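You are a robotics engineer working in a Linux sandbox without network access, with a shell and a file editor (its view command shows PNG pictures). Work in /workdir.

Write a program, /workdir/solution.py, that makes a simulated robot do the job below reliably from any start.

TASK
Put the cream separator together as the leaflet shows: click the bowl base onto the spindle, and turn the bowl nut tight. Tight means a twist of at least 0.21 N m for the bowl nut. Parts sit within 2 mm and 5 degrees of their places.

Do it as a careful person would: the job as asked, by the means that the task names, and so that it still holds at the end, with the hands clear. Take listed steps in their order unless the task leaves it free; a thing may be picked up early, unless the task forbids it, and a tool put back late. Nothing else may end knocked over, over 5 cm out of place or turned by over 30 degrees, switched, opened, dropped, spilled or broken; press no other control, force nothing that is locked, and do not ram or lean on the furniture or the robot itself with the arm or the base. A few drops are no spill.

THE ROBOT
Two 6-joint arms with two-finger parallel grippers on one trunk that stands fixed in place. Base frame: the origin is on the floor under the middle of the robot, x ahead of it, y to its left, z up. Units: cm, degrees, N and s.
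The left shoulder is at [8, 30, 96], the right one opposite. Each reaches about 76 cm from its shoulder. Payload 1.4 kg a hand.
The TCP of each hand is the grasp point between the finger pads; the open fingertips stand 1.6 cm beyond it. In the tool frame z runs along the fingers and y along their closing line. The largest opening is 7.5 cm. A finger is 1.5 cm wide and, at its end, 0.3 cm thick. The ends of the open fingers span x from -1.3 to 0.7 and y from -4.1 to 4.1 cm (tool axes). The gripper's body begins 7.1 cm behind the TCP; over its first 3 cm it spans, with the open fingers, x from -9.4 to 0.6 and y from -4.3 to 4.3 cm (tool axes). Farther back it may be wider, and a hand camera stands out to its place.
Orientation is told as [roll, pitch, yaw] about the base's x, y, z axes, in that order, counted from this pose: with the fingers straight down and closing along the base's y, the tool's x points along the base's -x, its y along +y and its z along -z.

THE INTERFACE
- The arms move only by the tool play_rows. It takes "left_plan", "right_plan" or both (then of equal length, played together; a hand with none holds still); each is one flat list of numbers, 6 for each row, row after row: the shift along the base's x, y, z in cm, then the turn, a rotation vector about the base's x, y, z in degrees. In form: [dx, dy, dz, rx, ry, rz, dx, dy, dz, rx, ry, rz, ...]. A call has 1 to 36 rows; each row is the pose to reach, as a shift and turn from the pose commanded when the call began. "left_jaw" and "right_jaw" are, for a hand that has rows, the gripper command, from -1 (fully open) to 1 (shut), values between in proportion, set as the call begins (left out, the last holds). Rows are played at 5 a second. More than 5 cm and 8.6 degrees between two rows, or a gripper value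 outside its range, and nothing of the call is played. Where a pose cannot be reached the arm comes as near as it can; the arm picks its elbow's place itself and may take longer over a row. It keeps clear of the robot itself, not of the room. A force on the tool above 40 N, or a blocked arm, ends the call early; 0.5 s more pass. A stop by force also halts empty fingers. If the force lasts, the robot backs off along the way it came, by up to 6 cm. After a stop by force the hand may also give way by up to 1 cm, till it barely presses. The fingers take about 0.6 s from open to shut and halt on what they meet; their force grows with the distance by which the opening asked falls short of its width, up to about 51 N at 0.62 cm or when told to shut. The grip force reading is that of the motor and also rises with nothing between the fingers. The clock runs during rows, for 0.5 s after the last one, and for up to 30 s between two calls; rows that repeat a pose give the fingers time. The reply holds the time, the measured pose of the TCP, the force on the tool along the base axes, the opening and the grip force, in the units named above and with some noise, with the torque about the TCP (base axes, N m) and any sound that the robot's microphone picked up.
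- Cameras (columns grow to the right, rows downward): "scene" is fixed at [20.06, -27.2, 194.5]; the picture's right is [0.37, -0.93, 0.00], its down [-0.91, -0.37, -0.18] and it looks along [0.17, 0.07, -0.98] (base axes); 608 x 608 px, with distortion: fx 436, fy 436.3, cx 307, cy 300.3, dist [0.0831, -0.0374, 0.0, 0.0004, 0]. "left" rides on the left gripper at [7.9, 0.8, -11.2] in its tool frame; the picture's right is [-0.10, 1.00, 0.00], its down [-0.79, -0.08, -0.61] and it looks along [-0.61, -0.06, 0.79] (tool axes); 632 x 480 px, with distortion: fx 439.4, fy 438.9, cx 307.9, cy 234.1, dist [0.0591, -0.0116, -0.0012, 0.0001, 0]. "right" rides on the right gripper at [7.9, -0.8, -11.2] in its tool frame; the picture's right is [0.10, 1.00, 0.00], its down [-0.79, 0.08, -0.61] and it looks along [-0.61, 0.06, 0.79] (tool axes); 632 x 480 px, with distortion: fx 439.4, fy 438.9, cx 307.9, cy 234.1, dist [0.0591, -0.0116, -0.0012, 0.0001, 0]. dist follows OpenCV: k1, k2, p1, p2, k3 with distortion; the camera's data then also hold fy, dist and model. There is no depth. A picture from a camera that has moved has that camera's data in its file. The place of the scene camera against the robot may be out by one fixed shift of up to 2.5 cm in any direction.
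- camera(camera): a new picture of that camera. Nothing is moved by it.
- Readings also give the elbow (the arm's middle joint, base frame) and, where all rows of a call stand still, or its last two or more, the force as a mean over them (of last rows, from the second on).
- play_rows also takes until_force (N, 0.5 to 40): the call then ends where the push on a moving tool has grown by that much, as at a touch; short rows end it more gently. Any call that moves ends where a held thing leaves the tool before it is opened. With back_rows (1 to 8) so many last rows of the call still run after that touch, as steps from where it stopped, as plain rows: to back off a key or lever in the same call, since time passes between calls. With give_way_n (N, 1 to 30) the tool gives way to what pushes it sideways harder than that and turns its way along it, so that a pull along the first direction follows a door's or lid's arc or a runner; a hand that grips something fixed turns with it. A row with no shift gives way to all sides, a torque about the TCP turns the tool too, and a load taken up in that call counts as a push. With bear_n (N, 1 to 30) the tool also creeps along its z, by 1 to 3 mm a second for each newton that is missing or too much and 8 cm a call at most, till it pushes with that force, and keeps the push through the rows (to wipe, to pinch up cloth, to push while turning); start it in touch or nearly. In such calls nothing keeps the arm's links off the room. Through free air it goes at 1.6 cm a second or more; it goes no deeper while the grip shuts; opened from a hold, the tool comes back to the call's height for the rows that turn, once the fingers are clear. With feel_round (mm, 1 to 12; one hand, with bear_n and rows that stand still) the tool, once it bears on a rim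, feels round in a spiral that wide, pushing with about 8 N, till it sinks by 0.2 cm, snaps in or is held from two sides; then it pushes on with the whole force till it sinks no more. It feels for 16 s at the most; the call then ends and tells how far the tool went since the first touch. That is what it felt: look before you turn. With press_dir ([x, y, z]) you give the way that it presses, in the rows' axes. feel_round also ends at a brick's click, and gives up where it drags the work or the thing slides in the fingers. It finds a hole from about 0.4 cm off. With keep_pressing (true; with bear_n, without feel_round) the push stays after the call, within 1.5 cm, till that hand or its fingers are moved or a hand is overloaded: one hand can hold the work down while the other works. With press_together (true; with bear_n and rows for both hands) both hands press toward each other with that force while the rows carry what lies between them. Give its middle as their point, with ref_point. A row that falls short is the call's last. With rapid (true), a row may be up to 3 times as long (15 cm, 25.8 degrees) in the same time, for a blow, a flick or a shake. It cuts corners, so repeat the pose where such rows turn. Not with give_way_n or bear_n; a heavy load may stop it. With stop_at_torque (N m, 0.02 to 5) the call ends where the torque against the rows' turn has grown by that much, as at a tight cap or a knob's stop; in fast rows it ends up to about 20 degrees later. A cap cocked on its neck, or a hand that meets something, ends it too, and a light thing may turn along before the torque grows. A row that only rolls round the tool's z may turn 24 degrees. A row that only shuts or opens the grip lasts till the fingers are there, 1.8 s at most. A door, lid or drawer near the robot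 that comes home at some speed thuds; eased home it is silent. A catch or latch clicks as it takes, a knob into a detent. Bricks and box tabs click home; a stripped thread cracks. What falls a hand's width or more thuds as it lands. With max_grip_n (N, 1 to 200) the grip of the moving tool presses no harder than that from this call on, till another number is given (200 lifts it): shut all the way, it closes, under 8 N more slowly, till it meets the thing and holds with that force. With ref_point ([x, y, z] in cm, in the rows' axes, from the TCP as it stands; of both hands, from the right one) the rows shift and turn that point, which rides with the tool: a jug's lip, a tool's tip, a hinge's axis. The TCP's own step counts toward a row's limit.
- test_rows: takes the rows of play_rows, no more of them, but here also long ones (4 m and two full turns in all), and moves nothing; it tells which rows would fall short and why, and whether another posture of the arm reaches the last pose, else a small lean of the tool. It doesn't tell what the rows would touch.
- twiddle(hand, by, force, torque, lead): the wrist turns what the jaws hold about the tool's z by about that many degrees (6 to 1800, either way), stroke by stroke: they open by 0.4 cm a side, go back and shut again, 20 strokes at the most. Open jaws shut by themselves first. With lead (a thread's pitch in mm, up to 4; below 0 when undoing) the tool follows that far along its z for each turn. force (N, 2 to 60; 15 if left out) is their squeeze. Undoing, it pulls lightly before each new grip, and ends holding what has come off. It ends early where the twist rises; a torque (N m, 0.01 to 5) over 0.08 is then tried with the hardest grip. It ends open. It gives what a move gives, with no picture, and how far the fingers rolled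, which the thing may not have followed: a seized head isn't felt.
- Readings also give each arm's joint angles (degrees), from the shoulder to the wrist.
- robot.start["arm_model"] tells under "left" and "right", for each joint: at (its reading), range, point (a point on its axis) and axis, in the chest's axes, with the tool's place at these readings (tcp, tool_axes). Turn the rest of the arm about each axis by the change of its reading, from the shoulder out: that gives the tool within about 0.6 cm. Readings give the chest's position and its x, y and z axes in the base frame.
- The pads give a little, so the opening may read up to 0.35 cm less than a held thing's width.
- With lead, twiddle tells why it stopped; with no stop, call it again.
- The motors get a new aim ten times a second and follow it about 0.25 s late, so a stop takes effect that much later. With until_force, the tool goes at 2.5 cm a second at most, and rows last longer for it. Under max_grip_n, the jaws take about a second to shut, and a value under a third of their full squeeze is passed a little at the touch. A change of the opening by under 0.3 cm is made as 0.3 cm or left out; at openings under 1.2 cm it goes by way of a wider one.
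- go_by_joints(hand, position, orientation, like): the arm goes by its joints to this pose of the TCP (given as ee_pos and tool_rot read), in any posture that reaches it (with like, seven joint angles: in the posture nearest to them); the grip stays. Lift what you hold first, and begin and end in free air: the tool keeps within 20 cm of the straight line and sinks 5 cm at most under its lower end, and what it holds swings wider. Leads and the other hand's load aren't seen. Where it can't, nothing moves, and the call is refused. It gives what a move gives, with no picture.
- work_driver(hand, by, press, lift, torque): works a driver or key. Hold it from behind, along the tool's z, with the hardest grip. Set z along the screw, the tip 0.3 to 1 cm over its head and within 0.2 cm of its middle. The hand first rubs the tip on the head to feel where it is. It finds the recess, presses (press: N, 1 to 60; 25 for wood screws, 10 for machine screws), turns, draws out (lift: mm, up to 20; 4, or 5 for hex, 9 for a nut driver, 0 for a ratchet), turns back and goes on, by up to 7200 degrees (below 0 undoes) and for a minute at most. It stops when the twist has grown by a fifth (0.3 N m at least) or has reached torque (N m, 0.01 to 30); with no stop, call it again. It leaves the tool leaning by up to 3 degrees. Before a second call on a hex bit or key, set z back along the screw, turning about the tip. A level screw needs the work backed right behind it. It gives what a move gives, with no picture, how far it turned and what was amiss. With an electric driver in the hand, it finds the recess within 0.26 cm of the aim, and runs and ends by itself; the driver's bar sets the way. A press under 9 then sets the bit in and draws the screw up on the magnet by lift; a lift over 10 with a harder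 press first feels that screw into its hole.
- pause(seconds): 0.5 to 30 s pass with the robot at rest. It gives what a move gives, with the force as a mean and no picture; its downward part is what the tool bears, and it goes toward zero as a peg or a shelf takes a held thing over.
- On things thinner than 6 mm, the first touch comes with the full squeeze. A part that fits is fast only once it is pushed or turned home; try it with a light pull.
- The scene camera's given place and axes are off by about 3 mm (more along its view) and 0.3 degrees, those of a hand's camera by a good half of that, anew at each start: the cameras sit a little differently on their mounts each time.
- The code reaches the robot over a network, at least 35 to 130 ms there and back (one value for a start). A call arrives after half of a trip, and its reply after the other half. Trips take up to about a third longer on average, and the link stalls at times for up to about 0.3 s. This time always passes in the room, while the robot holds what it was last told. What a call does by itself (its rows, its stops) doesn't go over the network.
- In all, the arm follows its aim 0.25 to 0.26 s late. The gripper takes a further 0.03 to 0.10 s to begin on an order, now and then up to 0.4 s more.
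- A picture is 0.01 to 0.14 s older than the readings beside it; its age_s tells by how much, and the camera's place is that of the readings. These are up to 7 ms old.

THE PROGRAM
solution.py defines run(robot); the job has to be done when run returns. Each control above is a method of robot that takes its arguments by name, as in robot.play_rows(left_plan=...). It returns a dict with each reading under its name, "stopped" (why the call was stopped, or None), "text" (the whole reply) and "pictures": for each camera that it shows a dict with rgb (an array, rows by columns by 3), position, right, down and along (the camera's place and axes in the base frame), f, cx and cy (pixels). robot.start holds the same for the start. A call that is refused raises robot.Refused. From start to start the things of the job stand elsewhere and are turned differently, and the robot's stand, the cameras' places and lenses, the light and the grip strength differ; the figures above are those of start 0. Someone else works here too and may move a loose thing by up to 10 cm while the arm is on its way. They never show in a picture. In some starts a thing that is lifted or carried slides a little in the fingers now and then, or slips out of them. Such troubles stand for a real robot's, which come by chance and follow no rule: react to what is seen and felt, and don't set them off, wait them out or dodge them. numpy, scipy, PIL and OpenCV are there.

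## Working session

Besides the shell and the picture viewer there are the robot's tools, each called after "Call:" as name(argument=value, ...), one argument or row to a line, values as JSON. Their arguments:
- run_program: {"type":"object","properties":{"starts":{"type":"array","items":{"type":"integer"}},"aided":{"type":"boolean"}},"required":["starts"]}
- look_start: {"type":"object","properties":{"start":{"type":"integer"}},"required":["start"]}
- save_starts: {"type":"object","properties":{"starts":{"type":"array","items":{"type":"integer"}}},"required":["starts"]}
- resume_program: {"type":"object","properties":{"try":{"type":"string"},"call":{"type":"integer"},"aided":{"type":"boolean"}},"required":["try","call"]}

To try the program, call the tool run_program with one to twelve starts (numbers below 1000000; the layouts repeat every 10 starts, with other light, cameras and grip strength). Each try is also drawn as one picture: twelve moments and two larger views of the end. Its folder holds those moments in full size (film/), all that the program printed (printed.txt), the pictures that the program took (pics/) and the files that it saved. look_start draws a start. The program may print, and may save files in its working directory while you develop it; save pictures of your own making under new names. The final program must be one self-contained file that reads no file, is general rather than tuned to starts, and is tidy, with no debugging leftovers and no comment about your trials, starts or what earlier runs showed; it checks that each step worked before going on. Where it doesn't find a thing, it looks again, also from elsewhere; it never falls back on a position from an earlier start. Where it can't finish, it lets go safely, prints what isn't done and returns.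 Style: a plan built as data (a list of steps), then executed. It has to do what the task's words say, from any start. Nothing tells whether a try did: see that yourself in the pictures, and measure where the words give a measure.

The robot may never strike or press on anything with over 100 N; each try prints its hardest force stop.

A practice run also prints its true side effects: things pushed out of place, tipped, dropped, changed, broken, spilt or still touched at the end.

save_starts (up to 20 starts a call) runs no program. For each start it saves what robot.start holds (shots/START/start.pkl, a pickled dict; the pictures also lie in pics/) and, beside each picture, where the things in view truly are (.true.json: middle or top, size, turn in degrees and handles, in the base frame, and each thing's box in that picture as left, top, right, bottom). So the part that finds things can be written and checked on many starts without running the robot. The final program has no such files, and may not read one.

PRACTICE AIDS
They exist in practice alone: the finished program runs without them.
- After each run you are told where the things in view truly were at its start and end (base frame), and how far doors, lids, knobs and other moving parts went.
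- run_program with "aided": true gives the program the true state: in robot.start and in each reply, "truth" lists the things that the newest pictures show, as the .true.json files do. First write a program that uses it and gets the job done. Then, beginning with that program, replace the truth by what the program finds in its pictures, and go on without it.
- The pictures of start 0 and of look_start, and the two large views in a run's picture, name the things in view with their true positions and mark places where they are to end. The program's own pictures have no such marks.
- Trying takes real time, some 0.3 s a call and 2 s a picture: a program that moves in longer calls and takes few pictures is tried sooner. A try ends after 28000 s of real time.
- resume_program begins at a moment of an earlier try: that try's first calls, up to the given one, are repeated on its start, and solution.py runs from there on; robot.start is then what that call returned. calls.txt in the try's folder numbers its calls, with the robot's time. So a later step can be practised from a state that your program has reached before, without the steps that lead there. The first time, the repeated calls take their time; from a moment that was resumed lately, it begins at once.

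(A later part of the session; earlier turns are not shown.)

```bash
cd /workdir && cat src/d_arm.py
```

```text
# ---------------------------------------------------------------- the arms

class Belief:
    """One Gaussian over everything uncertain: the arms' flaws, the scene camera's and the things' places."""

    def __init__(self):
        self.mean, self.cov = np.zeros(0), np.zeros((0, 0))

    def add(self, mean, cov):
        cells = np.arange(len(mean)) + len(self.mean)
        self.mean, self.cov = np.append(self.mean, mean), np.pad(self.cov, (0, len(mean)))
        self.cov[np.ix_(cells, cells)] = cov
        return cells

    def blur(self, cells, spread, keep=1.0):
        self.mean[cells] *= keep
        self.cov[cells] *= keep
        self.cov[:, cells] *= keep
        self.cov[cells, cells] += np.square(spread)

    def set(self, cells, mean, spread, like=None):
        """Gives cells a new value that is as sure as other cells are, less a spread of its own."""
        self.cov[cells] = 0 if like is None else self.cov[like]
        self.cov[:, cells] = 0 if like is None else self.cov[:, like]
        self.mean[cells] = mean
        self.blur(cells, spread)


class Chain:
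    """An arm's geometry.

    Its flaws are a shift and turn at each joint and at the tool, a drift of the tool, and how far the
    joints sag under the arm's weight.
    """
    WEIGHTS = ((1, 1.2), (2, 1.0), (3, 0.5), (5, 0.8))

    def __init__(self, start, side):
        model = start["arm_model"][side]
        chest = frame(squared_up(start["chest axes"]), start["chest position"])
        real = [i for i, axis in enumerate(model["axis"]) if any(axis)]
        self.home, self.limits = np.array(model["at"])[real], np.array(model["range"], float)[real]
        self.limits[2, 0] = max(self.limits[2, 0], 15)
        axes = np.array(model["axis"])[real] @ chest[:3, :3].T
        self.axes = axes / length(axes)[:, None]
        self.pivots = carry(chest, np.vstack([np.array(model["point"])[real], model["tcp"]]))
        self.tool = frame(chest[:3, :3] @ squared_up(model["tool_axes"]), self.pivots[6])

    def doubt(self):
        """The covariance of the flaws before anything is seen."""
        cov = np.diag(np.square([.5, .5, .6, .7, .7, .7] + [.1, .1, .1, .25, .25, .25] * 5
                                + [.15, .15, .15, 1, 1, 1] + list(DRIFT) + [0, .12, .2, .5, .5, 0]))
        for i, axis in enumerate(self.axes):
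            cov[6 * i + 3:6 * i + 6, 6 * i + 3:6 * i + 6] += np.outer(axis, axis) * 1.7 ** 2
        return cov

    def links(self, joints, flaws=None):
        """How the pieces before each joint, and the tool, are moved from where they are in the model."""
        def about(turn, pivot, shift=0):
            return frame(turn, pivot - turn @ pivot + shift)

        if flaws is not None:
            joints = joints + flaws[48:] * self.loads(joints)
            bends = flaws[:42].reshape(7, 6)
        turns = spin(self.axes * (joints - self.home)[..., None])
        motion, motions = np.broadcast_to(np.eye(4), joints.shape[:-1] + (4, 4)), []
        for i, pivot in enumerate(self.pivots):
            if flaws is not None:
                motion = motion @ about(spin(bends[i, 3:]), pivot, bends[i, :3])
            motions.append(motion)
            if i < 6:
                motion = motion @ about(turns[..., i, :, :], pivot)
        return np.stack(motions, -3)

    def hinges(self, links):
        pivots = (links[..., :3, :3] @ self.pivots[..., None])[..., 0] + links[..., :3, 3]
        return pivots, (links[..., :6, :3, :3] @ self.axes[..., None])[..., 0]

    def loads(self, joints):
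        """The torque of the arm's weight about each joint, N m."""
        pivots, axes = self.hinges(self.links(joints))
        total = 0
        for i, mass in self.WEIGHTS:
            levers = pivots[..., i:i + 2, :].mean(-2, keepdims=True) - pivots[..., :6, :]
            total = total + (np.cross(levers, -0.098 * mass * UP) * axes).sum(-1) * (np.arange(6) <= i)
        return total

    def pose(self, joints, flaws=None):
        pose = self.links(joints, flaws)[..., 6, :, :] @ self.tool
        return pose if flaws is None else nudged(pose, flaws[42:48])

    def rates(self, joints):
        """The tool's shift and turn for a degree of each joint, one joint to a row."""
        pivots, axes = self.hinges(self.links(joints))
        return np.concatenate([np.radians(np.cross(axes, pivots[..., 6:, :] - pivots[..., :6, :])), axes], -1)

    def flaw_rates(self, joints, flaws):
        """How each flaw shifts and turns the tool about the base's origin, one flaw to a row."""
        links = self.links(joints, flaws)
        pivots, axes = self.hinges(links)
        rows = []
        for turn, pivot in zip([*links[:, :3, :3], np.eye(3)], [*pivots, pivots[6]]):
            rows += [np.c_[turn.T, np.zeros((3, 3))], np.c_[np.radians(np.cross(pivot, turn.T)), turn.T]]
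        rows.append(np.c_[np.radians(np.cross(pivots[:6], axes)), axes] * self.loads(joints)[:, None])
        return np.vstack(rows)

    def solve(self, poses, seed, flaws=None):
        """The joints for tool poses, and how far short they fall."""
        joints = np.broadcast_to(seed, poses.shape[:-2] + (6,)).astype(float)
        weight = np.array([1, 1, 1, .35, .35, .35])
        for _ in range(25):
            miss = step_between(self.pose(joints, flaws), poses) * weight
            if length(miss).max() < 1e-3:
                break
            rates = self.rates(joints) * weight
            normal = rates @ np.swapaxes(rates, -1, -2) + 1e-4 * np.eye(6)
            step = np.linalg.solve(normal, rates @ miss[..., None])[..., 0]
            held = (joints <= self.limits[:, 0]) & (step < 0) | (joints >= self.limits[:, 1]) & (step > 0)
            step = np.linalg.solve(normal + 1e3 * held[..., None] * np.eye(6), rates @ miss[..., None])[..., 0]
            step /= np.maximum(np.abs(step).max(-1, keepdims=True) / 25, 1)
            joints = np.clip(joints + step, *self.limits.T)
        return joints, length(miss)


DRIFT = np.array([.05, .05, .05, .1, .1, .1])
LAG = np.array([.46, .81, .31, .39, .40, .33])      # degrees by which friction keeps each joint behind
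PLAY = np.array([.6, 0, 0, 0, 0, 0])                # the share of that lag which a joint's reading hides
STIFFNESS = np.array([80, 80, 80, 10, 10, 10])      # N m for a radian
SIDEWAYS = [0, 4, 5]                                # the joints that rest while the tool goes up or down
FULL_OPENING = 7.5
# A finger in the tool frame, with y counted from its pad: its outline as the hand's camera sees it ...
FINGER_LINES = [[(.71, 2.37, -5), (.70, .74, -1.1), (.70, .26, 1.6), (.69, 0, 1.59)],
                [(-.44, 0, 1.6), (-1.73, 0, .12), (-3.66, 0, -2.8)]]
# ... and its sections: z, least x and thickness. Its greatest x is the same all along.
FINGER_SECTIONS = np.array([(1.6, -.5, .28), (0, -2, .55), (-1.1, -3.1, .75), (-2.8, -4.8, 1.45), (-4.6, -9, 2.2),
                            (-6.2, -9, 2.6)])
FINGER_BACK = 0.7


def finger_points(opening, heights, across):
    """Points round both fingers' sections at heights along the tool's z: finger, height, point, xyz."""
    back, thickness = (np.interp(heights, FINGER_SECTIONS[::-1, 0], FINGER_SECTIONS[::-1, i]) for i in (1, 2))
    corners = [np.stack(np.broadcast_arrays(x, opening / 2 + y, heights), -1)
               for x in np.linspace(FINGER_BACK, back, across) for y in (0, thickness)]
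    return np.stack(corners, 1) * np.array([[1, 1, 1], [1, -1, 1]])[:, None, None]


def spheres_at(points, radii):
    return np.concatenate([points, np.broadcast_to(radii, points.shape[:-1])[..., None]], -1)


class Stopped(Trouble):
    """A move that the robot ended early."""


class Arm:
    """One arm with its camera. Poses are true ones, as far as the belief knows the arm's flaws."""

    def __init__(self, robot, side, belief):
        self.robot, self.side, self.belief = robot, side, belief
        self.chain = Chain(robot.start, side)
        self.cells = belief.add(np.zeros(54), self.chain.doubt())
        self.joints = self.chain.home
        self.aim = self.chain.solve(self.told(robot.start), self.joints)[0]
        self.wish, self.looked = self.aim, self.aim
        self.read(robot.start)
        self.mount = np.linalg.inv(self.told(robot.start)) @ Picture(robot.start["pictures"][side]).pose
        self.fingers, self.finger_fits = np.eye(4), []
        self.ways, self.bias, self.strain = np.zeros((3, 6))
        self.load, self.hold = None, None

    @property
    def flaws(self):
        return self.belief.mean[self.cells]

    def told(self, reading):
        axes = Rotation.from_euler("xyz", reading[self.side + "_tool_rot"], degrees=True).as_matrix()
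        return frame(axes @ FINGERS_DOWN, reading[self.side + "_ee_pos"])

    def sense(self, told):
        joints = self.chain.solve(told, self.joints)[0]
        self.joints = joints - PLAY * np.clip(self.aim - joints, -0.35, 0.35)

    def read(self, reading):
        self.sense(self.told(reading))
        self.opening, self.reading = reading[self.side + "_gripper_width"], reading

    def pose(self, joints=None):
        return self.chain.pose(self.joints if joints is None else joints, self.flaws) @ self.fingers

    def azimuth(self, place):
        return bearing(place - self.chain.pivots[0])

    def distance(self, place):
        return length((place - self.chain.pivots[0])[..., :2])

    def solve(self, poses):
        seed = np.tile([0., 30, 80, 30, 90, 0], poses.shape[:-2] + (1,))
        away = poses[..., :3, 3] - self.chain.pivots[0]
        seed[..., 0] = np.degrees(np.arctan2(away[..., 1], away[..., 0])) * self.chain.axes[0, 2]
        return self.chain.solve(poses @ np.linalg.inv(self.fingers), seed, self.flaws)

    def reaches(self, poses):
        """The joints for poses, and which of these lie well within the arm's range."""
        joints, short = self.solve(poses)
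        room = np.minimum(joints - self.chain.limits[:, 0], self.chain.limits[:, 1] - joints).min(-1)
        return joints, (short < 0.02) & (room > 6)

    # The camera

    def camera_pose(self):
        return self.chain.pose(self.joints, self.flaws) @ self.mount

    def camera_rates(self):
        return self.chain.flaw_rates(self.joints, self.flaws)

    def snap(self):
        """A new picture, with the gripper marked in it."""
        picture = Picture(self.robot.camera(camera=self.side)["pictures"][self.side])
        self.sense(picture.pose @ np.linalg.inv(self.mount))
        keep = math.exp(-length(self.joints - self.looked) / 25)
        self.belief.blur(self.cells[42:48], DRIFT * math.sqrt(1.3 - keep ** 2), keep)
        self.belief.blur(self.cells[5:6], 0.08)
        self.looked = self.joints
        picture.pose = self.mount
        if self.load is None and len(self.finger_fits) < 6:
            self.find_fingers(picture)
        for finger in carry(self.fingers, finger_points(self.opening, FINGER_SECTIONS[:, 0], 2)):
            for pair in zip(finger, finger[1:]):
                picture.cover(np.vstack(pair), 3)
        rail = np.array([[FINGER_BACK, y, z] for y in (-7, 7) for z in (-6.0, -9.5)])
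        picture.cover(carry(self.fingers, rail), 4)
        picture.pose = self.camera_pose()
        return picture

    def find_fingers(self, picture):
        """Measures where the fingers truly are before the camera."""
        rows = []
        for line, side in itertools.product(FINGER_LINES, (1, -1)):
            ends = (np.array(line) + [0, self.opening / 2, 0]) * [1, side, 1]
            for start, end in zip(ends, ends[1:]):
                count = max(3, int(length(end - start) / 0.12))
                places = start + np.outer((np.arange(count) + 0.5) / count, end - start)
                rows.append(np.stack(np.broadcast_arrays(places, end - start), 1))
        outline, firmness = np.concatenate(rows), np.diag(1 / np.square([.2, .2, .2, .05, .05, .05]))
        pose = self.fingers
        for reach in (12, 9, 6, 4, 3, 2, 2):
            info, draw, share = picture.pull(placed(outline, pose), reach, pose[:3, 3])
            pose = nudged(pose, np.linalg.solve(info + firmness, draw - firmness @ step_between(np.eye(4), pose)))
        if share > 0.55:
            self.finger_fits.append(step_between(np.eye(4), pose))
            self.fingers = nudged(np.eye(4), np.median(self.finger_fits, 0))

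    def finger_spheres(self, joints, opening):
        """Spheres (x, y, z, radius) that hold the fingers, for each set of joint angles."""
        points = finger_points(opening, np.r_[1.6:-1.5:-.5, -2:-6.3:-.7], 8).reshape(-1, 3)
        return spheres_at(carry(self.pose(joints), points), 0.02 * (1.6 - points[:, 2]))

    def body_spheres(self, joints):
        """Spheres that hold the palm, the camera on its rod, the wrist and the forearm."""
        palm = [(x, y, -7.2, 1.0) for x in np.arange(-8.6, 0.1, 1.2) for y in np.arange(-4.8, 4.9, 1.2)]
        wrist = [(-4.4, 0, z, 5.5) for z in (-12.5, -16, -20, -24)]
        rod = [(*(self.mount[:3, 3] * [share, share, 1]), 1.2) for share in (0, .2, .4, .6, .8)]
        hand = np.vstack([palm, wrist, rod, [*self.mount[:3, 3], 2.4]])
        pivots = self.chain.hinges(self.chain.links(joints, self.flaws))[0]
        forearm = np.linspace(pivots[..., 2, :], pivots[..., 3, :], 7, axis=-2)
        return np.concatenate([spheres_at(carry(self.pose(joints), hand[:, :3]), hand[:, 3]), spheres_at(forearm, 5.0)], -2)

    def spheres(self, joints):
        """Spheres that hold the arm and its load."""
        parts = [self.finger_spheres(joints, self.opening), self.body_spheres(joints)]
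        if self.load:
            parts.append(spheres_at(carry(self.pose(joints) @ self.hold, self.load.shape.hull()), 0.0))
        return np.concatenate(parts, -2)

    # Moves

    def play(self, path, **options):
        """Plays rows of joint angles, each sent ahead by the lag that friction will cause."""
        for first in range(0, len(path), 36):
            aims = []
            for joints in path[first:first + 36]:
                self.ways = np.clip(self.ways + (joints - self.wish) / 0.15, -1, 1)
                self.wish = joints
                aims.append(joints + LAG * self.ways + self.bias + self.strain)
            self.send(np.array(aims), **options)

    def send(self, aims, **options):
        rows = step_between(self.chain.pose(self.aim), self.chain.pose(aims))
        reading = self.robot.play_rows(**{self.side + "_plan": rows.ravel().tolist()}, **options)
        short = "out of reach" in reading["text"]
        why = reading["stopped"] or short and "a pose was out of reach"
        self.aim = self.chain.solve(self.told(reading), self.joints)[0] if why else aims[-1]
        self.read(reading)
        if why:
            self.wish, (self.ways, self.strain) = self.aim, np.zeros((2, 6))
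            log("   SHORT" if short else "   ", [line for line in self.reading["text"].splitlines() if "reach" in line])  # DEV
            if short:
                self.read(self.robot.go_by_joints(
                    hand=self.side, position=reading[self.side + "_ee_pos"],
                    orientation=reading[self.side + "_tool_rot"], like=reading[self.side + "_joint angles"]))
            raise Stopped(why)

    def ramp(self, stations, pace=3.0):
        """Rows through joint stations, no more than the pace in centimetres apart."""
        rows = []
        for start, end in zip(stations, stations[1:]):
            way = np.abs(end - start) @ length(self.chain.rates((start + end) / 2)[:, :3])
            turn = np.abs(end - start).sum()
            poses = self.chain.pose(np.linspace(start, end, 2 + int(max(way / 8, turn / 15))))
            steps = step_between(poses[:-1], poses[1:])
            longest = max(length(steps[:, :3]).max(), length(steps[:, 3:]).max() / 2)
            rows += list(np.linspace(start, end, 1 + max(1, math.ceil(longest * len(steps) / pace)))[1:])
        return np.array(rows)

    def run_up(self, pose):
        """The joints from which the tool comes down to a pose with every joint well under way."""
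        goal, above = self.solve(raised(pose, np.array([0, 2.5])))[0]
        lead = above - goal
        lead[SIDEWAYS] = -1
        return goal + np.sign(lead) * np.maximum(np.abs(lead), 1.4)

    def station(self, pose, below):
        """The joints for a pose, with the resting ones set for a height below it, as they will not follow."""
        goal, lower = self.solve(raised(pose, np.array([0, -below])))[0]
        goal[SIDEWAYS] = lower[SIDEWAYS]
        return goal

    def miss(self, goal, point):
        """How far a point of the tool is from where the joints of the goal would put it; height counts less."""
        return length((carry(self.pose(), point) - carry(self.pose(goal), point)) * [1, 1, 0.25])

    def settle(self, pose, below, point, within_cm):
        """Comes to a pose from above, again and again, till a point of the tool is truly over its place."""
        goal, start = self.station(pose, below), self.run_up(pose)
        for attempt in range(8):
            self.play(np.vstack([self.ramp([self.wish, start], 1.5), np.linspace(start, goal, 6), goal]))
            error = np.clip(goal - self.joints, -1, 1)
            log("   settle", carry(self.pose(), point) - carry(self.pose(goal), point), "err", error, "bias", self.bias)  # DEV
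            if self.miss(goal, point) < within_cm * (1 + 0.12 * attempt):
                break
            self.bias += error * max(0.8 - 0.2 * attempt, 0.35)

    def slide(self, *goals, pace=0.5):
        """Goes straight up or down through poses, with the resting joints slack."""
        poses = [self.pose(self.wish)]
        for goal in goals:
            way = step_between(poses[-1], goal)
            count = max(2, math.ceil(length(way[:3]) / pace))
            poses += list(nudged(poses[-1], np.outer(np.minimum(np.arange(1, count + 2) / count, 1), way)))
        path = self.solve(np.array(poses[1:]))[0]
        path[:, SIDEWAYS] = self.wish[SIDEWAYS]
        self.ways[SIDEWAYS] = 0
        self.play(path)

    def offset(self, pose, point):
        """How far a point of the tool is from where the pose would have it: outward, to the left and up."""
        return (carry(self.pose(), point) - carry(pose, point)) @ spin(UP * self.azimuth(pose[:3, 3]))

    def trim(self, pose, point, within_cm, height_cm):
        """Bobs straight up and down again till a point of the tool is neither too far out nor too high or low."""
        for attempt in range(6):
            out, _, up = self.offset(pose, point)
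            log("   trim", self.offset(pose, point), "err", self.wish - self.joints)  # DEV
            if max(abs(out) / within_cm, abs(up) / height_cm) < 1 + 0.15 * attempt:
                break
            error = np.clip(self.wish - self.joints, -1, 1)
            error[SIDEWAYS] = 0
            self.bias += 0.4 * error
            self.slide(raised(pose, 1.5), pose, pace=0.4)

    def jaws(self, opening, force=200, rows=4):
        """Sets the fingers to an opening, pressing no harder than the force."""
        command = float(np.clip(1 - 2 * opening / FULL_OPENING, -1, 1))
        self.send(np.tile(self.aim, (rows, 1)), max_grip_n=force, **{self.side + "_jaw": command})

    def press(self, force, rows=5):
        """Bears on what the tool touches with a force in base axes, by aiming each joint beyond it."""
        torques = np.degrees(self.chain.rates(self.wish)[:, :3]) / 100 @ force
        strain = np.degrees(torques / STIFFNESS)
        rows = max(rows, math.ceil(np.abs(strain - self.strain).max() / 3))
        aims = self.aim + np.outer(np.minimum(np.arange(1, rows + 3) / rows, 1), strain - self.strain)
        self.strain = strain
        self.send(aims)
```

```bash
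cd /workdir && cat src/e_world.py src/f_plan.py
```

```text
# ---------------------------------------------------------------- what is known of the table

class Thing:
    """A part or a stand: where the belief has it, and whether it stands there."""

    def __init__(self, belief, kind):
        self.belief, self.kind, self.shape = belief, kind, SHAPES[kind]
        self.cells = belief.add(np.zeros(4), np.zeros((4, 4)))
        self.standing, self.fitted, self.stand, self.start = False, False, None, None

    @property
    def place(self):
        return self.belief.mean[self.cells[:3]]

    @property
    def yaw(self):
        return self.belief.mean[self.cells[3]]

    @property
    def pose(self):
        return upright(self.place, self.yaw)

    def put(self, place, yaw, spread, like=None):
        self.belief.set(self.cells, np.append(place, yaw), spread, like and like.cells)
        self.standing = True
        if self.start is None:
            self.start = np.array(place)


class SceneCamera:
    def __init__(self, robot, belief):
        self.robot, self.belief = robot, belief
        self.given = Picture(robot.start["pictures"]["scene"]).pose
        self.cells = belief.add(np.zeros(6), np.diag(np.square([1.3, 1.3, 1.3, .25, .25, .25])))

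    def camera_pose(self):
        return nudged(self.given, self.belief.mean[self.cells])

    def camera_rates(self):
        turns = np.radians(np.cross(self.camera_pose()[:3, 3], np.eye(3)))
        return np.block([[np.eye(3), np.zeros((3, 3))], [turns, np.eye(3)]])

    def snap(self):
        picture = Picture(self.robot.camera(camera="scene")["pictures"]["scene"])
        picture.pose = self.camera_pose()
        return picture


class World:
    """The things on the table, and the cameras that tell where they are."""

    def __init__(self, robot):
        self.belief = Belief()
        self.arms = [Arm(robot, side, self.belief) for side in HANDS]
        self.scene = SceneCamera(robot, self.belief)
        self.things = []

    def add(self, kind):
        self.things.append(Thing(self.belief, kind))
        return self.things[-1]

    def standing(self, kind=None):
        return [thing for thing in self.things if thing.standing and kind in (None, thing.kind)]

    def bodies(self, *but):
        """The shapes and poses of everything that stands or is held."""
        held = [(arm.load.shape, arm.pose() @ arm.hold) for arm in self.arms if arm.load and arm.load not in but]
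        return held + [(thing.shape, thing.pose) for thing in self.standing() if thing not in but]

    def rates(self, camera, camera_rates, thing, pivot):
        """How each cell of the belief shifts and turns a thing, about a pivot, before a camera."""
        rates = np.zeros((6, len(self.belief.mean)))
        rates[[0, 1, 2, 5], thing.cells] = 1
        shifts, turns = camera_rates[:, :3], camera_rates[:, 3:]
        rates[:, camera.cells] = -np.c_[shifts + np.radians(np.cross(turns, pivot)), turns].T
        return rates

    def outlines(self, picture, things):
        outlines = {}
        for thing in things:
            middle = within(picture.pose, thing.place + UP * thing.shape.height / 2)
            if middle[2] > 3 and (np.abs(middle[:2]) < 0.8 * middle[2] + thing.shape.span).all():
                outlines[thing] = picture.outline(thing.shape, thing.pose, self.bodies(thing))
        return {thing: outline for thing, outline in outlines.items() if len(outline) > 20}

    def line_up(self, picture, camera, things):
        """Moves the belief to where the things roughly show, by the largest group of matches that agree."""
        belief, camera_rates, sightings = self.belief, camera.camera_rates(), []
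        for thing in things:
            middle = thing.place + UP * thing.shape.height / 2
            slopes = (picture.project(middle + 0.01 * np.eye(3)) - picture.project(middle)).T * 100
            rates = slopes @ self.rates(camera, camera_rates, thing, middle)[:3]
            doubt = math.sqrt(np.trace(rates @ belief.cov @ rates.T))
            if doubt > 2.5 and thing.shape.radius:
                shifts, scores = picture.match([(thing.shape, thing.pose)], min(2.5 * doubt + 4, 110), self.bodies(thing))
                if scores.max() > SURE:
                    sightings.append((scores.max(), rates, shifts[scores.argmax()], 1.5 * picture.shrink_at(middle)))
        sightings.sort(key=lambda sighting: -sighting[0])
        groups = [(0, 0)]
        for seed in range(min(len(sightings), 5)):
            change, cov, worth = np.zeros(len(belief.mean)), belief.cov, 0
            for score, rates, shift, noise in [sightings[seed], *sightings[:seed], *sightings[seed + 1:]]:
                firmness = np.linalg.inv(rates @ cov @ rates.T + noise ** 2 * np.eye(2))
                miss = shift - rates @ change
                if miss @ firmness @ miss < 14:
                    gain = cov @ rates.T @ firmness
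                    change, cov, worth = change + gain @ miss, cov - gain @ rates @ cov, worth + score
            groups.append((worth, change))
        belief.mean = belief.mean + max(groups, key=lambda group: group[0])[1]

    def study(self, picture, camera, trust=1.0):
        """Updates the belief by a picture. Returns, for each thing in view, the share of its outline on edges."""
        belief, prior = self.belief, self.belief.mean.copy()
        outlines = self.outlines(picture, self.standing())
        self.line_up(picture, camera, sorted(outlines, key=lambda thing: -len(outlines[thing]))[:10])
        for reach in (6, 4, 3, 2, 2):
            picture.pose, camera_rates = camera.camera_pose(), camera.camera_rates()
            if reach in (6, 3):
                outlines = self.outlines(picture, self.standing())
            info, draw, shares = np.zeros(belief.cov.shape), np.zeros(len(prior)), {}
            for thing, outline in outlines.items():
                own_info, own_draw, shares[thing] = picture.pull(placed(outline, thing.pose), reach, thing.place)
                if reach > 2 or shares[thing] > 0.3:
                    rates = self.rates(camera, camera_rates, thing, thing.place)
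                    info, draw = info + trust * rates.T @ own_info @ rates, draw + trust * rates.T @ own_draw
            cov = np.linalg.solve(np.eye(len(prior)) + belief.cov @ info, belief.cov)
            belief.mean = prior + cov @ (draw + info @ (belief.mean - prior))
        if shares and np.average(list(shares.values()), weights=[len(o) for o in outlines.values()]) > 0.36:
            belief.cov = (cov + cov.T) / 2
        else:
            log("  picture not matched", dev_shares(shares))  # DEV
            belief.mean, shares = prior, {}
        picture.pose = camera.camera_pose()
        return shares

    def look(self, arm):
        """Takes and studies a hand's picture."""
        for thing in self.standing():
            self.belief.blur(thing.cells, [.004, .004, .002, .02])
        picture = arm.snap()
        before = arm.pose()  # DEV
        shares = self.study(picture, arm)
        for thing in [thing for thing, share in shares.items() if share < 0.55 and not thing.fitted]:
            shares[thing] = self.follow(picture, thing, shares[thing])
        dev_picture(self, picture); log("  look", arm.side, "jump", step_between(before, arm.pose()), dev_shares(shares))  # DEV
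        return picture, shares

    def jog(self, stand):
        """Allows for a stand having been pushed a little, along with those on its board and what waits on them."""
        group = [thing for thing in self.standing() if (thing.stand or thing).kind == stand.kind]
        middle = np.mean([thing.place for thing in group], 0)
        ways = np.zeros((len(self.belief.mean), 3))
        for thing in group:
            x, y, _ = np.radians(thing.place - middle)
            ways[thing.cells] = np.array([[1, 0, -y], [0, 1, x], [0, 0, 0], [0, 0, 1]]) * [.15, .15, .8]
        self.belief.cov += ways @ ways.T

    def follow(self, picture, thing, share):
        """Looks for a loose thing close to where it was, in case it has been nudged."""
        others = self.bodies(thing)
        if thing.kind == "drive unit" or len(picture.outline(thing.shape, thing.pose, others)) < 80:
            return share
        pose, better = picture.measure(thing.shape, thing.pose, others, thing.place,
                                       np.diag(np.square([.4, .4, .01, .05, .05, 5])))
        if better < max(0.6, share + 0.15):
            return share
        step = step_between(thing.pose, pose)
        log("  nudged", thing.kind, step, share, better)  # DEV
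        for moved in [other for other in self.standing() if thing in (other, other.stand) or other is thing.stand]:
            self.belief.mean[moved.cells] += [*step[:2], 0, step[5] * (moved is thing)]
            self.belief.blur(moved.cells, [.15, .15, .01, 1.5])
        return better

    def enter(self, picture, thing, place, spread=3.0):
        """Takes a part, and the stand that it waits on, into the belief where a picture shows it."""
        shape = thing.shape
        thing.put(place, facing(picture, shape, place) if shape.blocks else 0, [spread, spread, .03, 4])
        kind, height = STANDS.get(thing.kind, (None, 0))
        if kind and place[2] > TABLE + height / 2:
            thing.stand = thing.stand or self.add(kind)
            foot = place - UP * height
            yaw = 0 if SHAPES[kind].radius else facing(picture, SHAPES[kind], foot)
            thing.stand.put(foot, yaw, [.06, .06, .03, 4], thing)
        else:
            thing.stand = None


# ---------------------------------------------------------------- grips, sites and routes

@dataclass
class Grip:
    """How a part is held."""
    width: float            # of what lies between the pads
    low: float              # the fingers' lowest corner above the part's foot
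    depth: float            # where along the fingers the part touches them
    aside: float = 0        # from the part's axis to the wall that is pinched
    gap: float = 0.9        # beside each finger on the way in
    slack: float = 0.45     # beside each finger when it lets go
    force: float = 200
    pitch: float = 40       # the tool's lean that suits best

    def opening(self, room):
        return min(self.width + 2 * room, FULL_OPENING)

    def tool(self, place, yaw, pitch, side):
        """The tool's pose on a part whose foot is at the place."""
        axes = pitched(place, yaw, pitch)[:3, :3]
        shift = axes @ [-0.1, side * self.aside, -self.depth]
        shift[2] = self.low - axes[2] @ [FINGER_BACK, 0, 1.6]
        return frame(axes, place + shift)


GRIPS = {
    "bowl base": Grip(1.6, 4.5, 0, pitch=30),
    "bowl seal": Grip(.39, -.15, 1.2, aside=2.945, gap=.65, slack=.25, force=15, pitch=55),
    "milk distributor": Grip(2.36, 2.6, .3),
    "cone disc": Grip(4.96, -.75, .6, force=15),
    "top disc": Grip(3.08, 1.45, .8),
    "bowl hood": Grip(6.26, 2.2, .3),
    "bowl nut": Grip(3.18, .3, 1),
    "bowl guard": Grip(.36, 3.9, .7, aside=4.86, gap=.7, slack=.55),
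    "skim spout": Grip(.28, 1.05, .9, aside=5.33, gap=.6, slack=.55),
    "cream spout": Grip(.28, 1.05, .9, aside=5.33, gap=.6, slack=.55),
    "float chamber": Grip(6.3, 2.3, .5),
    "milk float": Grip(1.4, 1.1, 1, gap=.7, slack=.3, force=25, pitch=35),
    "milk tank": Grip(.42, 4.0, .2, aside=6.69, gap=.8, slack=.6),
    "tank stopper": Grip(2.22, 6.0, .7, pitch=50),
}
PITCHES = (25, 30, 35, 40, 45, 50, 55, 60)


def headroom(thing):
    """How far the tool rises from its grip on a part to be clear of it."""
    return max(thing.shape.height - GRIPS[thing.kind].low + 1.5, 3.0)


@dataclass
class Site:
    """A place for a part, counted from another thing."""
    anchor: Thing
    height: float               # of the part's foot above the table
    hover: float                # the height above that from which it is lowered
    mouth: float = 0            # the height above it at which it first has to fit
    drop: float = 0             # the height above it at which the fingers have to let go
    offset: tuple = (0, 0)
    yaw: float = None

    @property
    def place(self):
        return np.append(self.anchor.place[:2] + self.offset, TABLE + self.height)


@dataclass
class Leg:
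    """One arm's move of a part to a site."""
    arm: Arm
    pitch: float
    side: int
    heading: float              # the tool's yaw less the part's
    site: Site
    yaw: float                  # the part's at the site
    cost: float


def clearance(spheres, bodies):
    """How far each set of spheres keeps from the table and the bodies."""
    points, radii = spheres[..., :3], spheres[..., 3]
    gaps = points[..., 2] - TABLE
    for shape, pose in bodies:
        near = points[..., 2] - radii < pose[2, 3] + shape.height + 3
        near &= np.hypot(points[..., 0] - pose[0, 3], points[..., 1] - pose[1, 3]) - radii < shape.span + 3
        if near.any():
            gaps[near] = np.minimum(gaps[near], shape.clearance(within(pose, points[near])))
    return (gaps - radii).min(-1)


def holds(world, thing, pose, rise, room):
    """The ways to hold a part at a pose, with a rise above it free: {way: (cost, heading)}.

    A way is an arm, a pitch, a side and, for a part that is not round, the heading.
    """
    grip, place, yaw = GRIPS[thing.kind], pose[:3, 3], bearing(pose[:, 0])
    bodies = [(other.shape, other.pose) for other in world.standing() if other is not thing] + [(thing.shape, pose)]
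    pitches, found = [pitch for pitch in PITCHES if abs(pitch - grip.pitch) <= 15], {}
    for arm in world.arms:
        if arm.distance(place) > 76:
            continue
        swing = 65 if thing.shape.blocks else 45
        headings = [h for h in range(-180, 180, 10) if abs(wrap(yaw + h - arm.azimuth(place))) < swing]
        ways = np.array(list(itertools.product(pitches, (1, -1) if grip.aside else (0,), headings)))
        tools = np.array([grip.tool(place, yaw + heading, pitch, side) for pitch, side, heading in ways])
        joints, reached = arm.reaches(np.stack([raised(tools, h) for h in (0, rise / 2, rise + 2.5)], 1))
        ways, tools, joints = (values[reached.all(1)] for values in (ways, tools, joints))
        if not len(ways):
            continue
        fingers = clearance(arm.finger_spheres(joints[:, 0], grip.opening(room)), bodies)
        body = clearance(arm.body_spheres(joints), bodies).min(1)
        for (pitch, side, heading), tool, angles, finger_gap, body_gap in zip(ways, tools, joints, fingers, body):
            swung = wrap(yaw + heading - arm.azimuth(tool[:3, 3]))
            cost = (((pitch - grip.pitch) / 15) ** 2 + (swung / 30) ** 2 + 4 * max(0, 0.5 - finger_gap)
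                    + max(0, 2.5 - body_gap) + (max(0, angles[:, 2].max() - 135) / 12) ** 2)
            way = (arm, pitch, side, heading if thing.shape.blocks else None)
            if finger_gap > 0.03 and body_gap > 0.4 and cost < found.get(way, (math.inf,))[0]:
                found[way] = (cost, heading)
    return found


def best_leg(starts, ends, site, yaw):
    """The cheapest leg between the holds at two places, or None."""
    legs = [Leg(*way[:3], starts[way][1], site, yaw + ends[way][1] - starts[way][1], starts[way][0] + ends[way][0])
            for way in starts if way in ends]
    return min(legs, key=lambda leg: leg.cost, default=None)


def resting_sites(world, thing, seat):
    """Where a part can wait between two legs: empty stands of its kind, or the roomiest spots of the table."""
    if thing.kind in STANDS:
        kind, height = STANDS[thing.kind]
        taken = [other.stand for other in world.standing()]
        top = SHAPES[kind].height - height
        empty = [stand for stand in world.standing(kind) if stand not in taken]
        empty.sort(key=lambda stand: max(arm.distance(stand.place) for arm in world.arms))
        return [Site(stand, height, top + 0.9, top) for stand in empty[:3]]
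    others = [(other.shape, other.pose) for other in world.standing() if other is not thing]
    front = min(other.start[0] for other in world.things)
    spots = np.array([(x, y, TABLE + 30) for x in np.arange(front + 2, front + 25, 2.0) for y in np.arange(-50, 20, 2.0)])
    angles = np.linspace(0, 2 * math.pi, 16, False)
    disc = np.vstack([turned((thing.shape.radius * share, -29.4), angles) for share in (0.5, 1)])
    gaps = np.min([shape.clearance(within(pose, spots[:, None] + disc)).min(1) for shape, pose in others], 0)
    far = np.max([arm.distance(spots) for arm in world.arms], 0)
    merit = np.where(gaps > 1.2, np.minimum(gaps, 5) - 0.5 * np.maximum(far - 56, 0), -math.inf)
    sites = []
    while len(sites) < 3 and merit.max() > -math.inf:
        spot = spots[merit.argmax()]
        sites.append(Site(seat.anchor, 0, 2.5, offset=spot[:2] - seat.anchor.place[:2]))
        merit[length(spots - spot) < 7] = -math.inf
    return sites


def plan_leg(world, thing, seat):
    """The next leg of a part's way to its seat: straight there, or to a resting site for another grip."""
    grip, rise = GRIPS[thing.kind], headroom(thing)
    starts = holds(world, thing, thing.pose, rise, grip.gap)
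    ends = holds(world, thing, upright(seat.place + seat.drop * UP, seat.yaw or 0), max(seat.hover - seat.drop, rise), grip.slack)
    direct = best_leg(starts, ends, seat, seat.yaw or 0)
    choices = [(direct.cost, direct)] if direct else []
    for site in resting_sites(world, thing, seat):
        if choices and min(cost for cost, _ in choices) < 8:
            break
        for yaw in range(-180, 180, 30) if thing.shape.blocks else (0,):
            pose = upright(site.place, yaw)
            tips = spheres_at(carry(raised(pose, 0.6), thing.shape.hull()), 0.0)
            if site.height or clearance(tips, world.bodies(thing)) > 0.55:
                middles = holds(world, thing, pose, max(site.hover, rise), grip.gap)
                first, second = best_leg(starts, middles, site, yaw), best_leg(middles, ends, seat, 0)
                if first and second:
                    choices.append((first.cost + second.cost + 3, first))
    log("  plan", thing.kind, thing.place, len(starts), len(ends), "direct", direct and round(direct.cost, 1), [round(c, 1) for c, _ in choices])  # DEV
    return min(choices, key=lambda choice: choice[0])[1] if choices else None


def route(world, arm, goal):
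    """Joint stations from where the arm is to a goal that keep the arm and its load clear of everything."""
    def via(joints, height, reach=math.inf):
        pose = arm.pose(joints)
        pose[2, 3] = max(pose[2, 3], height)
        out = (pose[:3, 3] - arm.chain.pivots[0]) * [1, 1, 0]
        pose[:3, 3] -= out * max(0, 1 - reach / length(out))
        return arm.chain.solve(pose @ np.linalg.inv(arm.fingers), joints, arm.flaws)[0]

    def candidates():
        yield [start, goal]
        for height in range(84, 117, 4):
            up, over = via(start, height), via(goal, height)
            yield [start, up, over, goal]
            for reach in (42, 32):
                yield [start, up, via(start, height, reach), via(goal, height, reach), over, goal]

    def shortfall(stations):
        path = np.vstack([start, arm.ramp(stations, 2.0)])
        gaps = clearance(arm.spheres(path), bodies)
        gone = np.append(0, np.cumsum(length(np.diff(arm.pose(path)[:, :3, 3], axis=0))))
        return (np.minimum(np.minimum(gaps[0] + 0.2 * gone, gaps[-1] + 0.2 * (gone[-1] - gone)), 2.5) - gaps).max()

    start, bodies, tried = arm.wish, world.bodies(arm.load), []
    for stations in candidates():
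        tried.append((shortfall(stations), stations))
        if tried[-1][0] < 0.15:
            break
    lack, stations = min(tried, key=lambda attempt: attempt[0])
    log("  route", len(tried), lack)  # DEV
    if lack > 1.5:
        raise Trouble("there is no free way for the arm")
    return stations
```

```bash
cd /workdir && cat src/g_job.py devpre.py devrun.py build.py cfg.py lg.sh ed.py
```

```text
# ---------------------------------------------------------------- the job

@dataclass
class Step:
    """One part of the leaflet. Heights are those of its foot above the table."""
    kind: str
    onto: str               # the part that centres it
    seat: float
    mouth: float            # where it first has to fit
    hover: float            # where it is lined up
    finish: str = "rest"
    yaw: float = None       # counted from the crank
    drop: float = 0         # how far above its seat the fingers have to let it go


DISCS = 7
PLAN = [
    Step("bowl base", "drive unit", 8.24, 9.5, 10.4, "click"),
    Step("bowl seal", "bowl base", 8.98, 10.2, 18.9, drop=1.3),
    Step("milk distributor", "bowl base", 9.92, 17.9, 18.9),
    *[Step("cone disc", "bowl base", 10.37 + .425 * i, 14.2, 18.9) for i in range(DISCS)],
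    Step("top disc", "bowl base", 10.37 + .425 * DISCS, 14.2, 18.9),
    Step("bowl hood", "bowl base", 9.37, 11.2, 18.9),
    Step("bowl nut", "bowl base", 16.57, 17.9, 18.9, "screw"),
    Step("bowl guard", "drive unit", 7.8, 8.45, 18.8),
    Step("skim spout", "bowl guard", 12.73, 13.2, 18.8, yaw=120),
    Step("cream spout", "skim spout", 14.69, 16.0, 18.8, yaw=-120),
    Step("float chamber", "cream spout", 16.63, 17.1, 18.8),
    Step("milk float", "float chamber", 18.58, 21.13, 22.0),
    Step("milk tank", "float chamber", 20.54, 21.13, 22.2),
    Step("tank stopper", "milk tank", 21.48, 23.06, 24.0),
]
WORK_AREA = ((20, -85), (86, 47))
PARKED = np.array([-70, 0, 90, 80, 90, 0.])


class Job:
    """Carries out the steps of the plan."""

    def __init__(self, robot):
        self.world = World(robot)
        self.drive = None

    # Getting about

    def travel(self, arm, goal):
        for other in self.world.arms:
            if other is not arm and goal is not PARKED:
                self.park(other)
        stations = route(self.world, arm, goal)
        legs = [arm.ramp(pair) for pair in zip(stations, stations[1:])]
        arm.play(np.vstack([np.vstack([rows, rows[-1]]) for rows in legs]))

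    def park(self, arm):
        if np.abs(arm.wish - PARKED).max() > 1:
            self.travel(arm, PARKED)

    # Finding things

    def survey(self):
        """Finds the parts in the scene picture, then looks them over with each hand."""
        world = self.world
        for arm in world.arms:
            self.park(arm)
        picture = world.scene.snap()
        wanted = ["drive unit"] + [step.kind for step in PLAN]
        hits = {kind: search(picture, kind, TABLE + STANDS.get(kind, (None, 0))[1], *WORK_AREA) for kind in set(wanted)}
        for kind, place in share_out(wanted, hits, []):
            world.enter(picture, world.add(kind), place)
        world.study(picture, world.scene, 0.1)
        dev_picture(world, picture)  # DEV
        self.drive = world.standing("drive unit")[0]
        for arm in world.arms[::-1]:
            azimuths = [arm.azimuth(thing.place) for thing in world.standing() if arm.distance(thing.place) < 66]
            for i, azimuth in enumerate(np.linspace(min(azimuths) + 8, max(azimuths) - 8, 5)[::-1]):
                reach, height, pitch = ((36, 97, 0), (46, 95, 22))[i % 2]
                place = arm.chain.pivots[0] * [1, 1, 0] + turned((reach, height), math.radians(azimuth))
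                self.travel(arm, arm.solve(pitched(place, azimuth, pitch))[0])
                world.look(arm)
        for thing in world.things: log(thing.kind, thing.place, thing.yaw)  # DEV

    # Handling

    def aim(self, arm, target, below, point, check, within_cm):
        """Brings the tool to the pose that target() gives, looking again till the pictures agree."""
        self.travel(arm, arm.run_up(target()))
        for attempt in range(5):
            arm.settle(target(), below, point(), within_cm if attempt else 0.3)
            check(*self.world.look(arm))
            miss = arm.miss(arm.station(target(), below), point())
            log("  aim", attempt, miss)  # DEV
            if miss < within_cm * (1.3 + 0.3 * attempt):
                return
        raise Trouble("the hand does not come to rest over its place")

    def see_load(self, arm, picture):
        """Measures how the part lies in the hand."""
        thing, tool = arm.load, arm.pose()
        turn = np.kron(np.eye(2), tool[:3, :3])
        spread = turn @ np.diag(np.square([.25, .06, .25, 1.5, 5, 1.5])) @ turn.T
        pivot = carry(tool, np.array([0.1, 0, GRIPS[thing.kind].depth]))
        pose, share = picture.measure(thing.shape, tool @ arm.hold, self.world.bodies(thing), pivot, spread)
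        log("  load", share, "moved", step_between(arm.hold, np.linalg.inv(tool) @ pose), "tilt", tilt_of(pose), "opening", arm.opening)  # DEV
        if share > 0.4:
            arm.hold = np.linalg.inv(tool) @ pose
        return share

    def take(self, thing, leg):
        arm, grip, rise = leg.arm, GRIPS[thing.kind], headroom(thing)

        def grasp():
            return grip.tool(thing.place, thing.yaw + leg.heading, leg.pitch, leg.side)

        def check(picture, shares):
            if shares.get(thing, 0) < 0.4:
                raise Trouble(f"the {thing.kind} is not where it was")

        arm.jaws(grip.opening(grip.gap))
        self.world.belief.blur(thing.cells[:2], 0.15)
        self.aim(arm, lambda: raised(grasp(), rise), rise, lambda: np.zeros(3), check, 0.08)
        arm.slide(grasp())
        arm.trim(grasp(), np.zeros(3), 0.25, 0.2)
        arm.jaws(0, 6, 9)
        arm.jaws(0, grip.force, 2)
        log("  shut", arm.offset(grasp(), np.zeros(3)), arm.opening, arm.reading[arm.side + "_gripper_force"])  # DEV
        stand = thing.stand
        arm.load, arm.hold, thing.standing, thing.stand = thing, np.linalg.inv(arm.pose()) @ thing.pose, False, None
        arm.hold[1, 3] = -leg.side * grip.aside
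        arm.slide(raised(grasp(), rise))
        if stand:
            self.world.jog(stand)
        self.see_load(arm, self.world.look(arm)[0])

    def lower(self, leg):
        arm, site = leg.arm, leg.site

        def seated(height=0.0):
            return upright(site.place + height * UP, leg.yaw) @ np.linalg.inv(arm.hold)

        def foot():
            return arm.hold[:3, 3]

        def check(picture, shares):
            self.see_load(arm, picture)

        brink = site.drop or min(site.mouth + 0.7, site.hover)
        for attempt in range(3):
            self.aim(arm, lambda: seated(site.hover), site.hover - site.mouth, foot, check, 0.07)
            if site.hover - brink < 1 or arm.load.kind in STANDS and not site.drop:
                break
            arm.slide(seated(brink))
            check(*self.world.look(arm))
            log("  brink", arm.offset(seated(brink), foot()))  # DEV
            if abs(arm.offset(seated(brink), foot())[1]) < 0.08 + 0.03 * attempt or attempt == 2:
                arm.trim(seated(brink), foot(), 0.07, 0.25)
                break
            arm.slide(seated(site.hover))
        if not site.drop:
            arm.slide(seated(-0.3))
            log("  lower", arm.offset(seated(), foot()), arm.reading[arm.side + "_ft_force"])  # DEV
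            self.see_load(arm, self.world.look(arm)[0])
        log("  lowered", arm.offset(seated(), foot()), tilt_of(arm.pose() @ arm.hold))  # DEV

    def let_go(self, leg):
        arm, site, thing = leg.arm, leg.site, leg.arm.load
        grip = GRIPS[thing.kind]
        pose = arm.pose() @ arm.hold
        arm.jaws(grip.opening(grip.slack))
        log('  opened', arm.opening)  # DEV
        arm.load = None
        thing.put(site.place, bearing(pose[:, 0]), [.1, .1, .1, 2], site.anchor)
        if site.anchor.kind == STANDS.get(thing.kind, (None,))[0]:
            thing.stand = site.anchor
        arm.slide(raised(arm.pose(), headroom(thing)))
        picture, shares = self.world.look(arm)
        pose, share = picture.measure(thing.shape, thing.pose, self.world.bodies(thing), thing.place, np.diag(np.square([.3, .3, .4, 4, 4, 4])))  # DEV
        log("  left", shares.get(thing), thing.place - site.place, share, step_between(upright(site.place, leg.yaw), pose))  # DEV

    def rest(self, leg):
        self.let_go(leg)

    def click(self, leg):
        arm = leg.arm
        for force in (8, 14, 19, 23, 27, 30, 34):
            try:
                arm.press(-force * UP)
            except Stopped:
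                break
            log("  press", force, step_between(upright(leg.site.place, leg.yaw), arm.pose() @ arm.hold), arm.reading[arm.side + "_ft_force"])  # DEV
            if "heard" in arm.reading["text"]:
                break
        arm.press(0 * UP)
        self.let_go(leg)

    def screw(self, leg):
        self.let_go(leg)

    def seat_of(self, step):
        yaw = None if step.yaw is None else self.drive.yaw + step.yaw
        return Site(self.world.standing(step.onto)[0], step.seat, step.hover - step.seat, step.mouth - step.seat,
                    step.drop, yaw=yaw)

    def fit(self, step):
        world = self.world
        seat = self.seat_of(step)
        loose = [thing for thing in world.standing(step.kind) if not thing.fitted]
        thing = min(loose, key=lambda thing: world.arms[0].distance(thing.place))
        while not thing.fitted:
            leg = plan_leg(world, thing, seat)
            if leg is None:
                raise Trouble(f"no grip takes the {thing.kind} to its place")
            log("LEG", thing.kind, leg.arm.side, leg.pitch, leg.side, "swing", wrap(thing.yaw + leg.heading - leg.arm.azimuth(thing.place)), wrap(leg.yaw + leg.heading - leg.arm.azimuth(leg.site.place)), "to", leg.site.place)  # DEV
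            self.take(thing, leg)
            self.lower(leg)
            dev_state(self, leg=leg)  # DEV
            getattr(self, step.finish if leg.site is seat else "rest")(leg)
            thing.fitted = leg.site is seat


def run(robot):
    job = Job(robot)
    job.survey()
    for step in PLAN:
        job.fit(step)

# ---------------------------------------------------------------- DEV
import pickle, time, os, traceback
np.set_printoptions(precision=2, suppress=True, linewidth=220)
DEV = {"n": 0, "file": None, "pics": True, "t": 0, "calls": 0, "dir": "."}
def log(*a):
    if DEV["file"] is None:
        DEV["file"] = open(DEV["dir"] + "/log.txt", "w")
    print("%d|p%d" % (DEV["calls"], DEV["n"]), *[round(float(x), 2) if isinstance(x, (float, np.floating)) else x for x in a], file=DEV["file"], flush=True)
def dev_shares(shares):
    return " ".join("%s%d" % (t.kind.split()[0 if "spout" in t.kind or "top" == t.kind[:3] else -1][:4], s * 100) for t, s in shares.items())
def dev_picture(world, picture, extra=()):
    DEV["n"] += 1
    with open(DEV["dir"] + "/poses.pkl", "ab") as f:
        pickle.dump((DEV["calls"], DEV["n"], picture.pose, picture.free[::2, ::2].tobytes() if 0 else None, [(t.kind, t.pose, t.fitted) for t in world.standing()],
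                     [(a.side, a.pose(), a.opening, a.load and a.load.kind, a.hold) for a in world.arms]), f)
    if not DEV["pics"]:
        return
    im = cv2.resize(np.ascontiguousarray(picture.rgb[..., ::-1]), None, fx=2, fy=2, interpolation=cv2.INTER_CUBIC)
    def dots(points, colour):
        for x, y in picture.project(points) * 2 + .5:
            cv2.circle(im, (int(x * 8), int(y * 8)), 6, colour, -1, cv2.LINE_AA, 3)
    for thing, outline in world.outlines(picture, world.standing()).items():
        dots(placed(outline, thing.pose)[:, 0], (0, 255, 0))
    held = [(a.load.shape, a.pose() @ a.hold) for a in world.arms if a.load]
    for shape, pose in held + list(extra):
        dots(placed(picture.outline(shape, pose, []), pose)[:, 0], (255, 0, 255))
    os.makedirs(DEV["dir"] + "/dev", exist_ok=True)
    cv2.imwrite(DEV["dir"] + "/dev/%03d.jpg" % DEV["n"], im, [cv2.IMWRITE_JPEG_QUALITY, 80])
class DevPickler(pickle.Pickler):
    def persistent_id(self, o):
        if o is DEV.get("robot"): return "robot"
        if isinstance(o, type) and globals().get(o.__name__) is o: return "class:" + o.__name__
        if isinstance(o, Shape): return "shape:" + [k for k, v in SHAPES.items() if v is o][0]
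class DevUnpickler(pickle.Unpickler):
    def persistent_load(self, p):
        return DEV.get("robot") if p == "robot" else globals()[p[6:]] if p[:6] == "class:" else SHAPES[p[6:]]
def dev_state(job, **more):
    os.makedirs(DEV["dir"] + "/state", exist_ok=True)
    with open(DEV["dir"] + "/state/%04d.pkl" % DEV["calls"], "wb") as f:
        DevPickler(f, 2).dump(dict(job=job, n=DEV["n"], step=DEV.get("step"), **more))
    log("   state", DEV["calls"])
def dev_load(run, call):
    import glob
    s = DevUnpickler(open(glob.glob("/workdir/runs/%s*/state/%04d.pkl" % (run, call))[0], "rb")).load()
    DEV["calls"], DEV["n"], DEV["step"] = call, s["n"], s["step"]
    return s
class DevRobot:
    def __init__(self, robot):
        self.r, self.start, self.Refused = robot, robot.start, robot.Refused
        self.tape = open("tape.pkl", "wb")
    def __getattr__(self, name):
        def call(**kw):
            DEV["calls"] += 1
            r = getattr(self.r, name)(**kw)
            DEV["t"] = r.get("time_s", DEV["t"])
            if r.get("stopped"): log("   STOPPED", r["stopped"])
            heard = [l for l in r["text"].splitlines() if any(w in l.lower() for w in ("sound", "heard", "click", "thud", "crack"))]
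            if heard: log("   HEARD", heard)
            pickle.dump((DEV["calls"], name, kw, r), self.tape); self.tape.flush()
            return r
        return call
def run(robot):
    resumed = robot.start.get("time_s", 0) > 1
    robot = DEV["robot"] = DevRobot(robot); t = time.time()
    cfg = {}; exec(open("/workdir/cfg.py").read(), globals(), cfg)
    try:
        first = 0
        if resumed:
            s = dev_load(*cfg["RESUME"]); job, first = s["job"], s["step"]
            if "resume" in cfg:
                first = cfg["resume"](robot, job, s)
        else:
            job = Job(robot); job.survey()
        for i, step in list(enumerate(PLAN))[first:cfg.get("LAST", 99)]:
            DEV["step"] = i; dev_state(job); job.fit(step)
    except Exception:
        log(traceback.format_exc()); print(traceback.format_exc()[-200:])
    print("real", round(time.time() - t), "calls", DEV["calls"], "pics", DEV["n"])
import glob,re,sys
src=''.join(open(f).read() for f in sorted(glob.glob('/workdir/src/*.py'))).rstrip()+'\n'
open('/workdir/main.py','w').write(src+open('/workdir/devpre.py').read())
if 'dev' in sys.argv: open('/workdir/solution.py','w').write(src+open('/workdir/devpre.py').read()+open('/workdir/devrun.py').read())
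if 'final' in sys.argv: open('/workdir/solution.py','w').write(''.join(l for l in src.splitlines(True) if not l.rstrip().endswith('# DEV')))
LAST=12
#!/bin/bash
# lg.sh run from to : short log
awk -F'|' -v a=${2:-0} -v b=${3:-99999} '$1+0>=a && $1+0<=b' runs/$1*/log.txt | grep -v -E "route 1 |state|plan " | sed -e 's/  */ /g' -e 's/\[ /[/g' -e 's/0\././g' | cut -c1-${W:-150}
def sub(f,a,b,n=1):
    s=open('/workdir/src/'+f).read(); assert a in s,(f,a); open('/workdir/src/'+f,'w').write(s.replace(a,b) if n==0 else s.replace(a,b,n))
def between(f,a,b,new):
    s=open('/workdir/src/'+f).read(); i=s.index(a); j=s.index(b,i) if b else len(s); open('/workdir/src/'+f,'w').write(s[:i]+new+s[j:])
```

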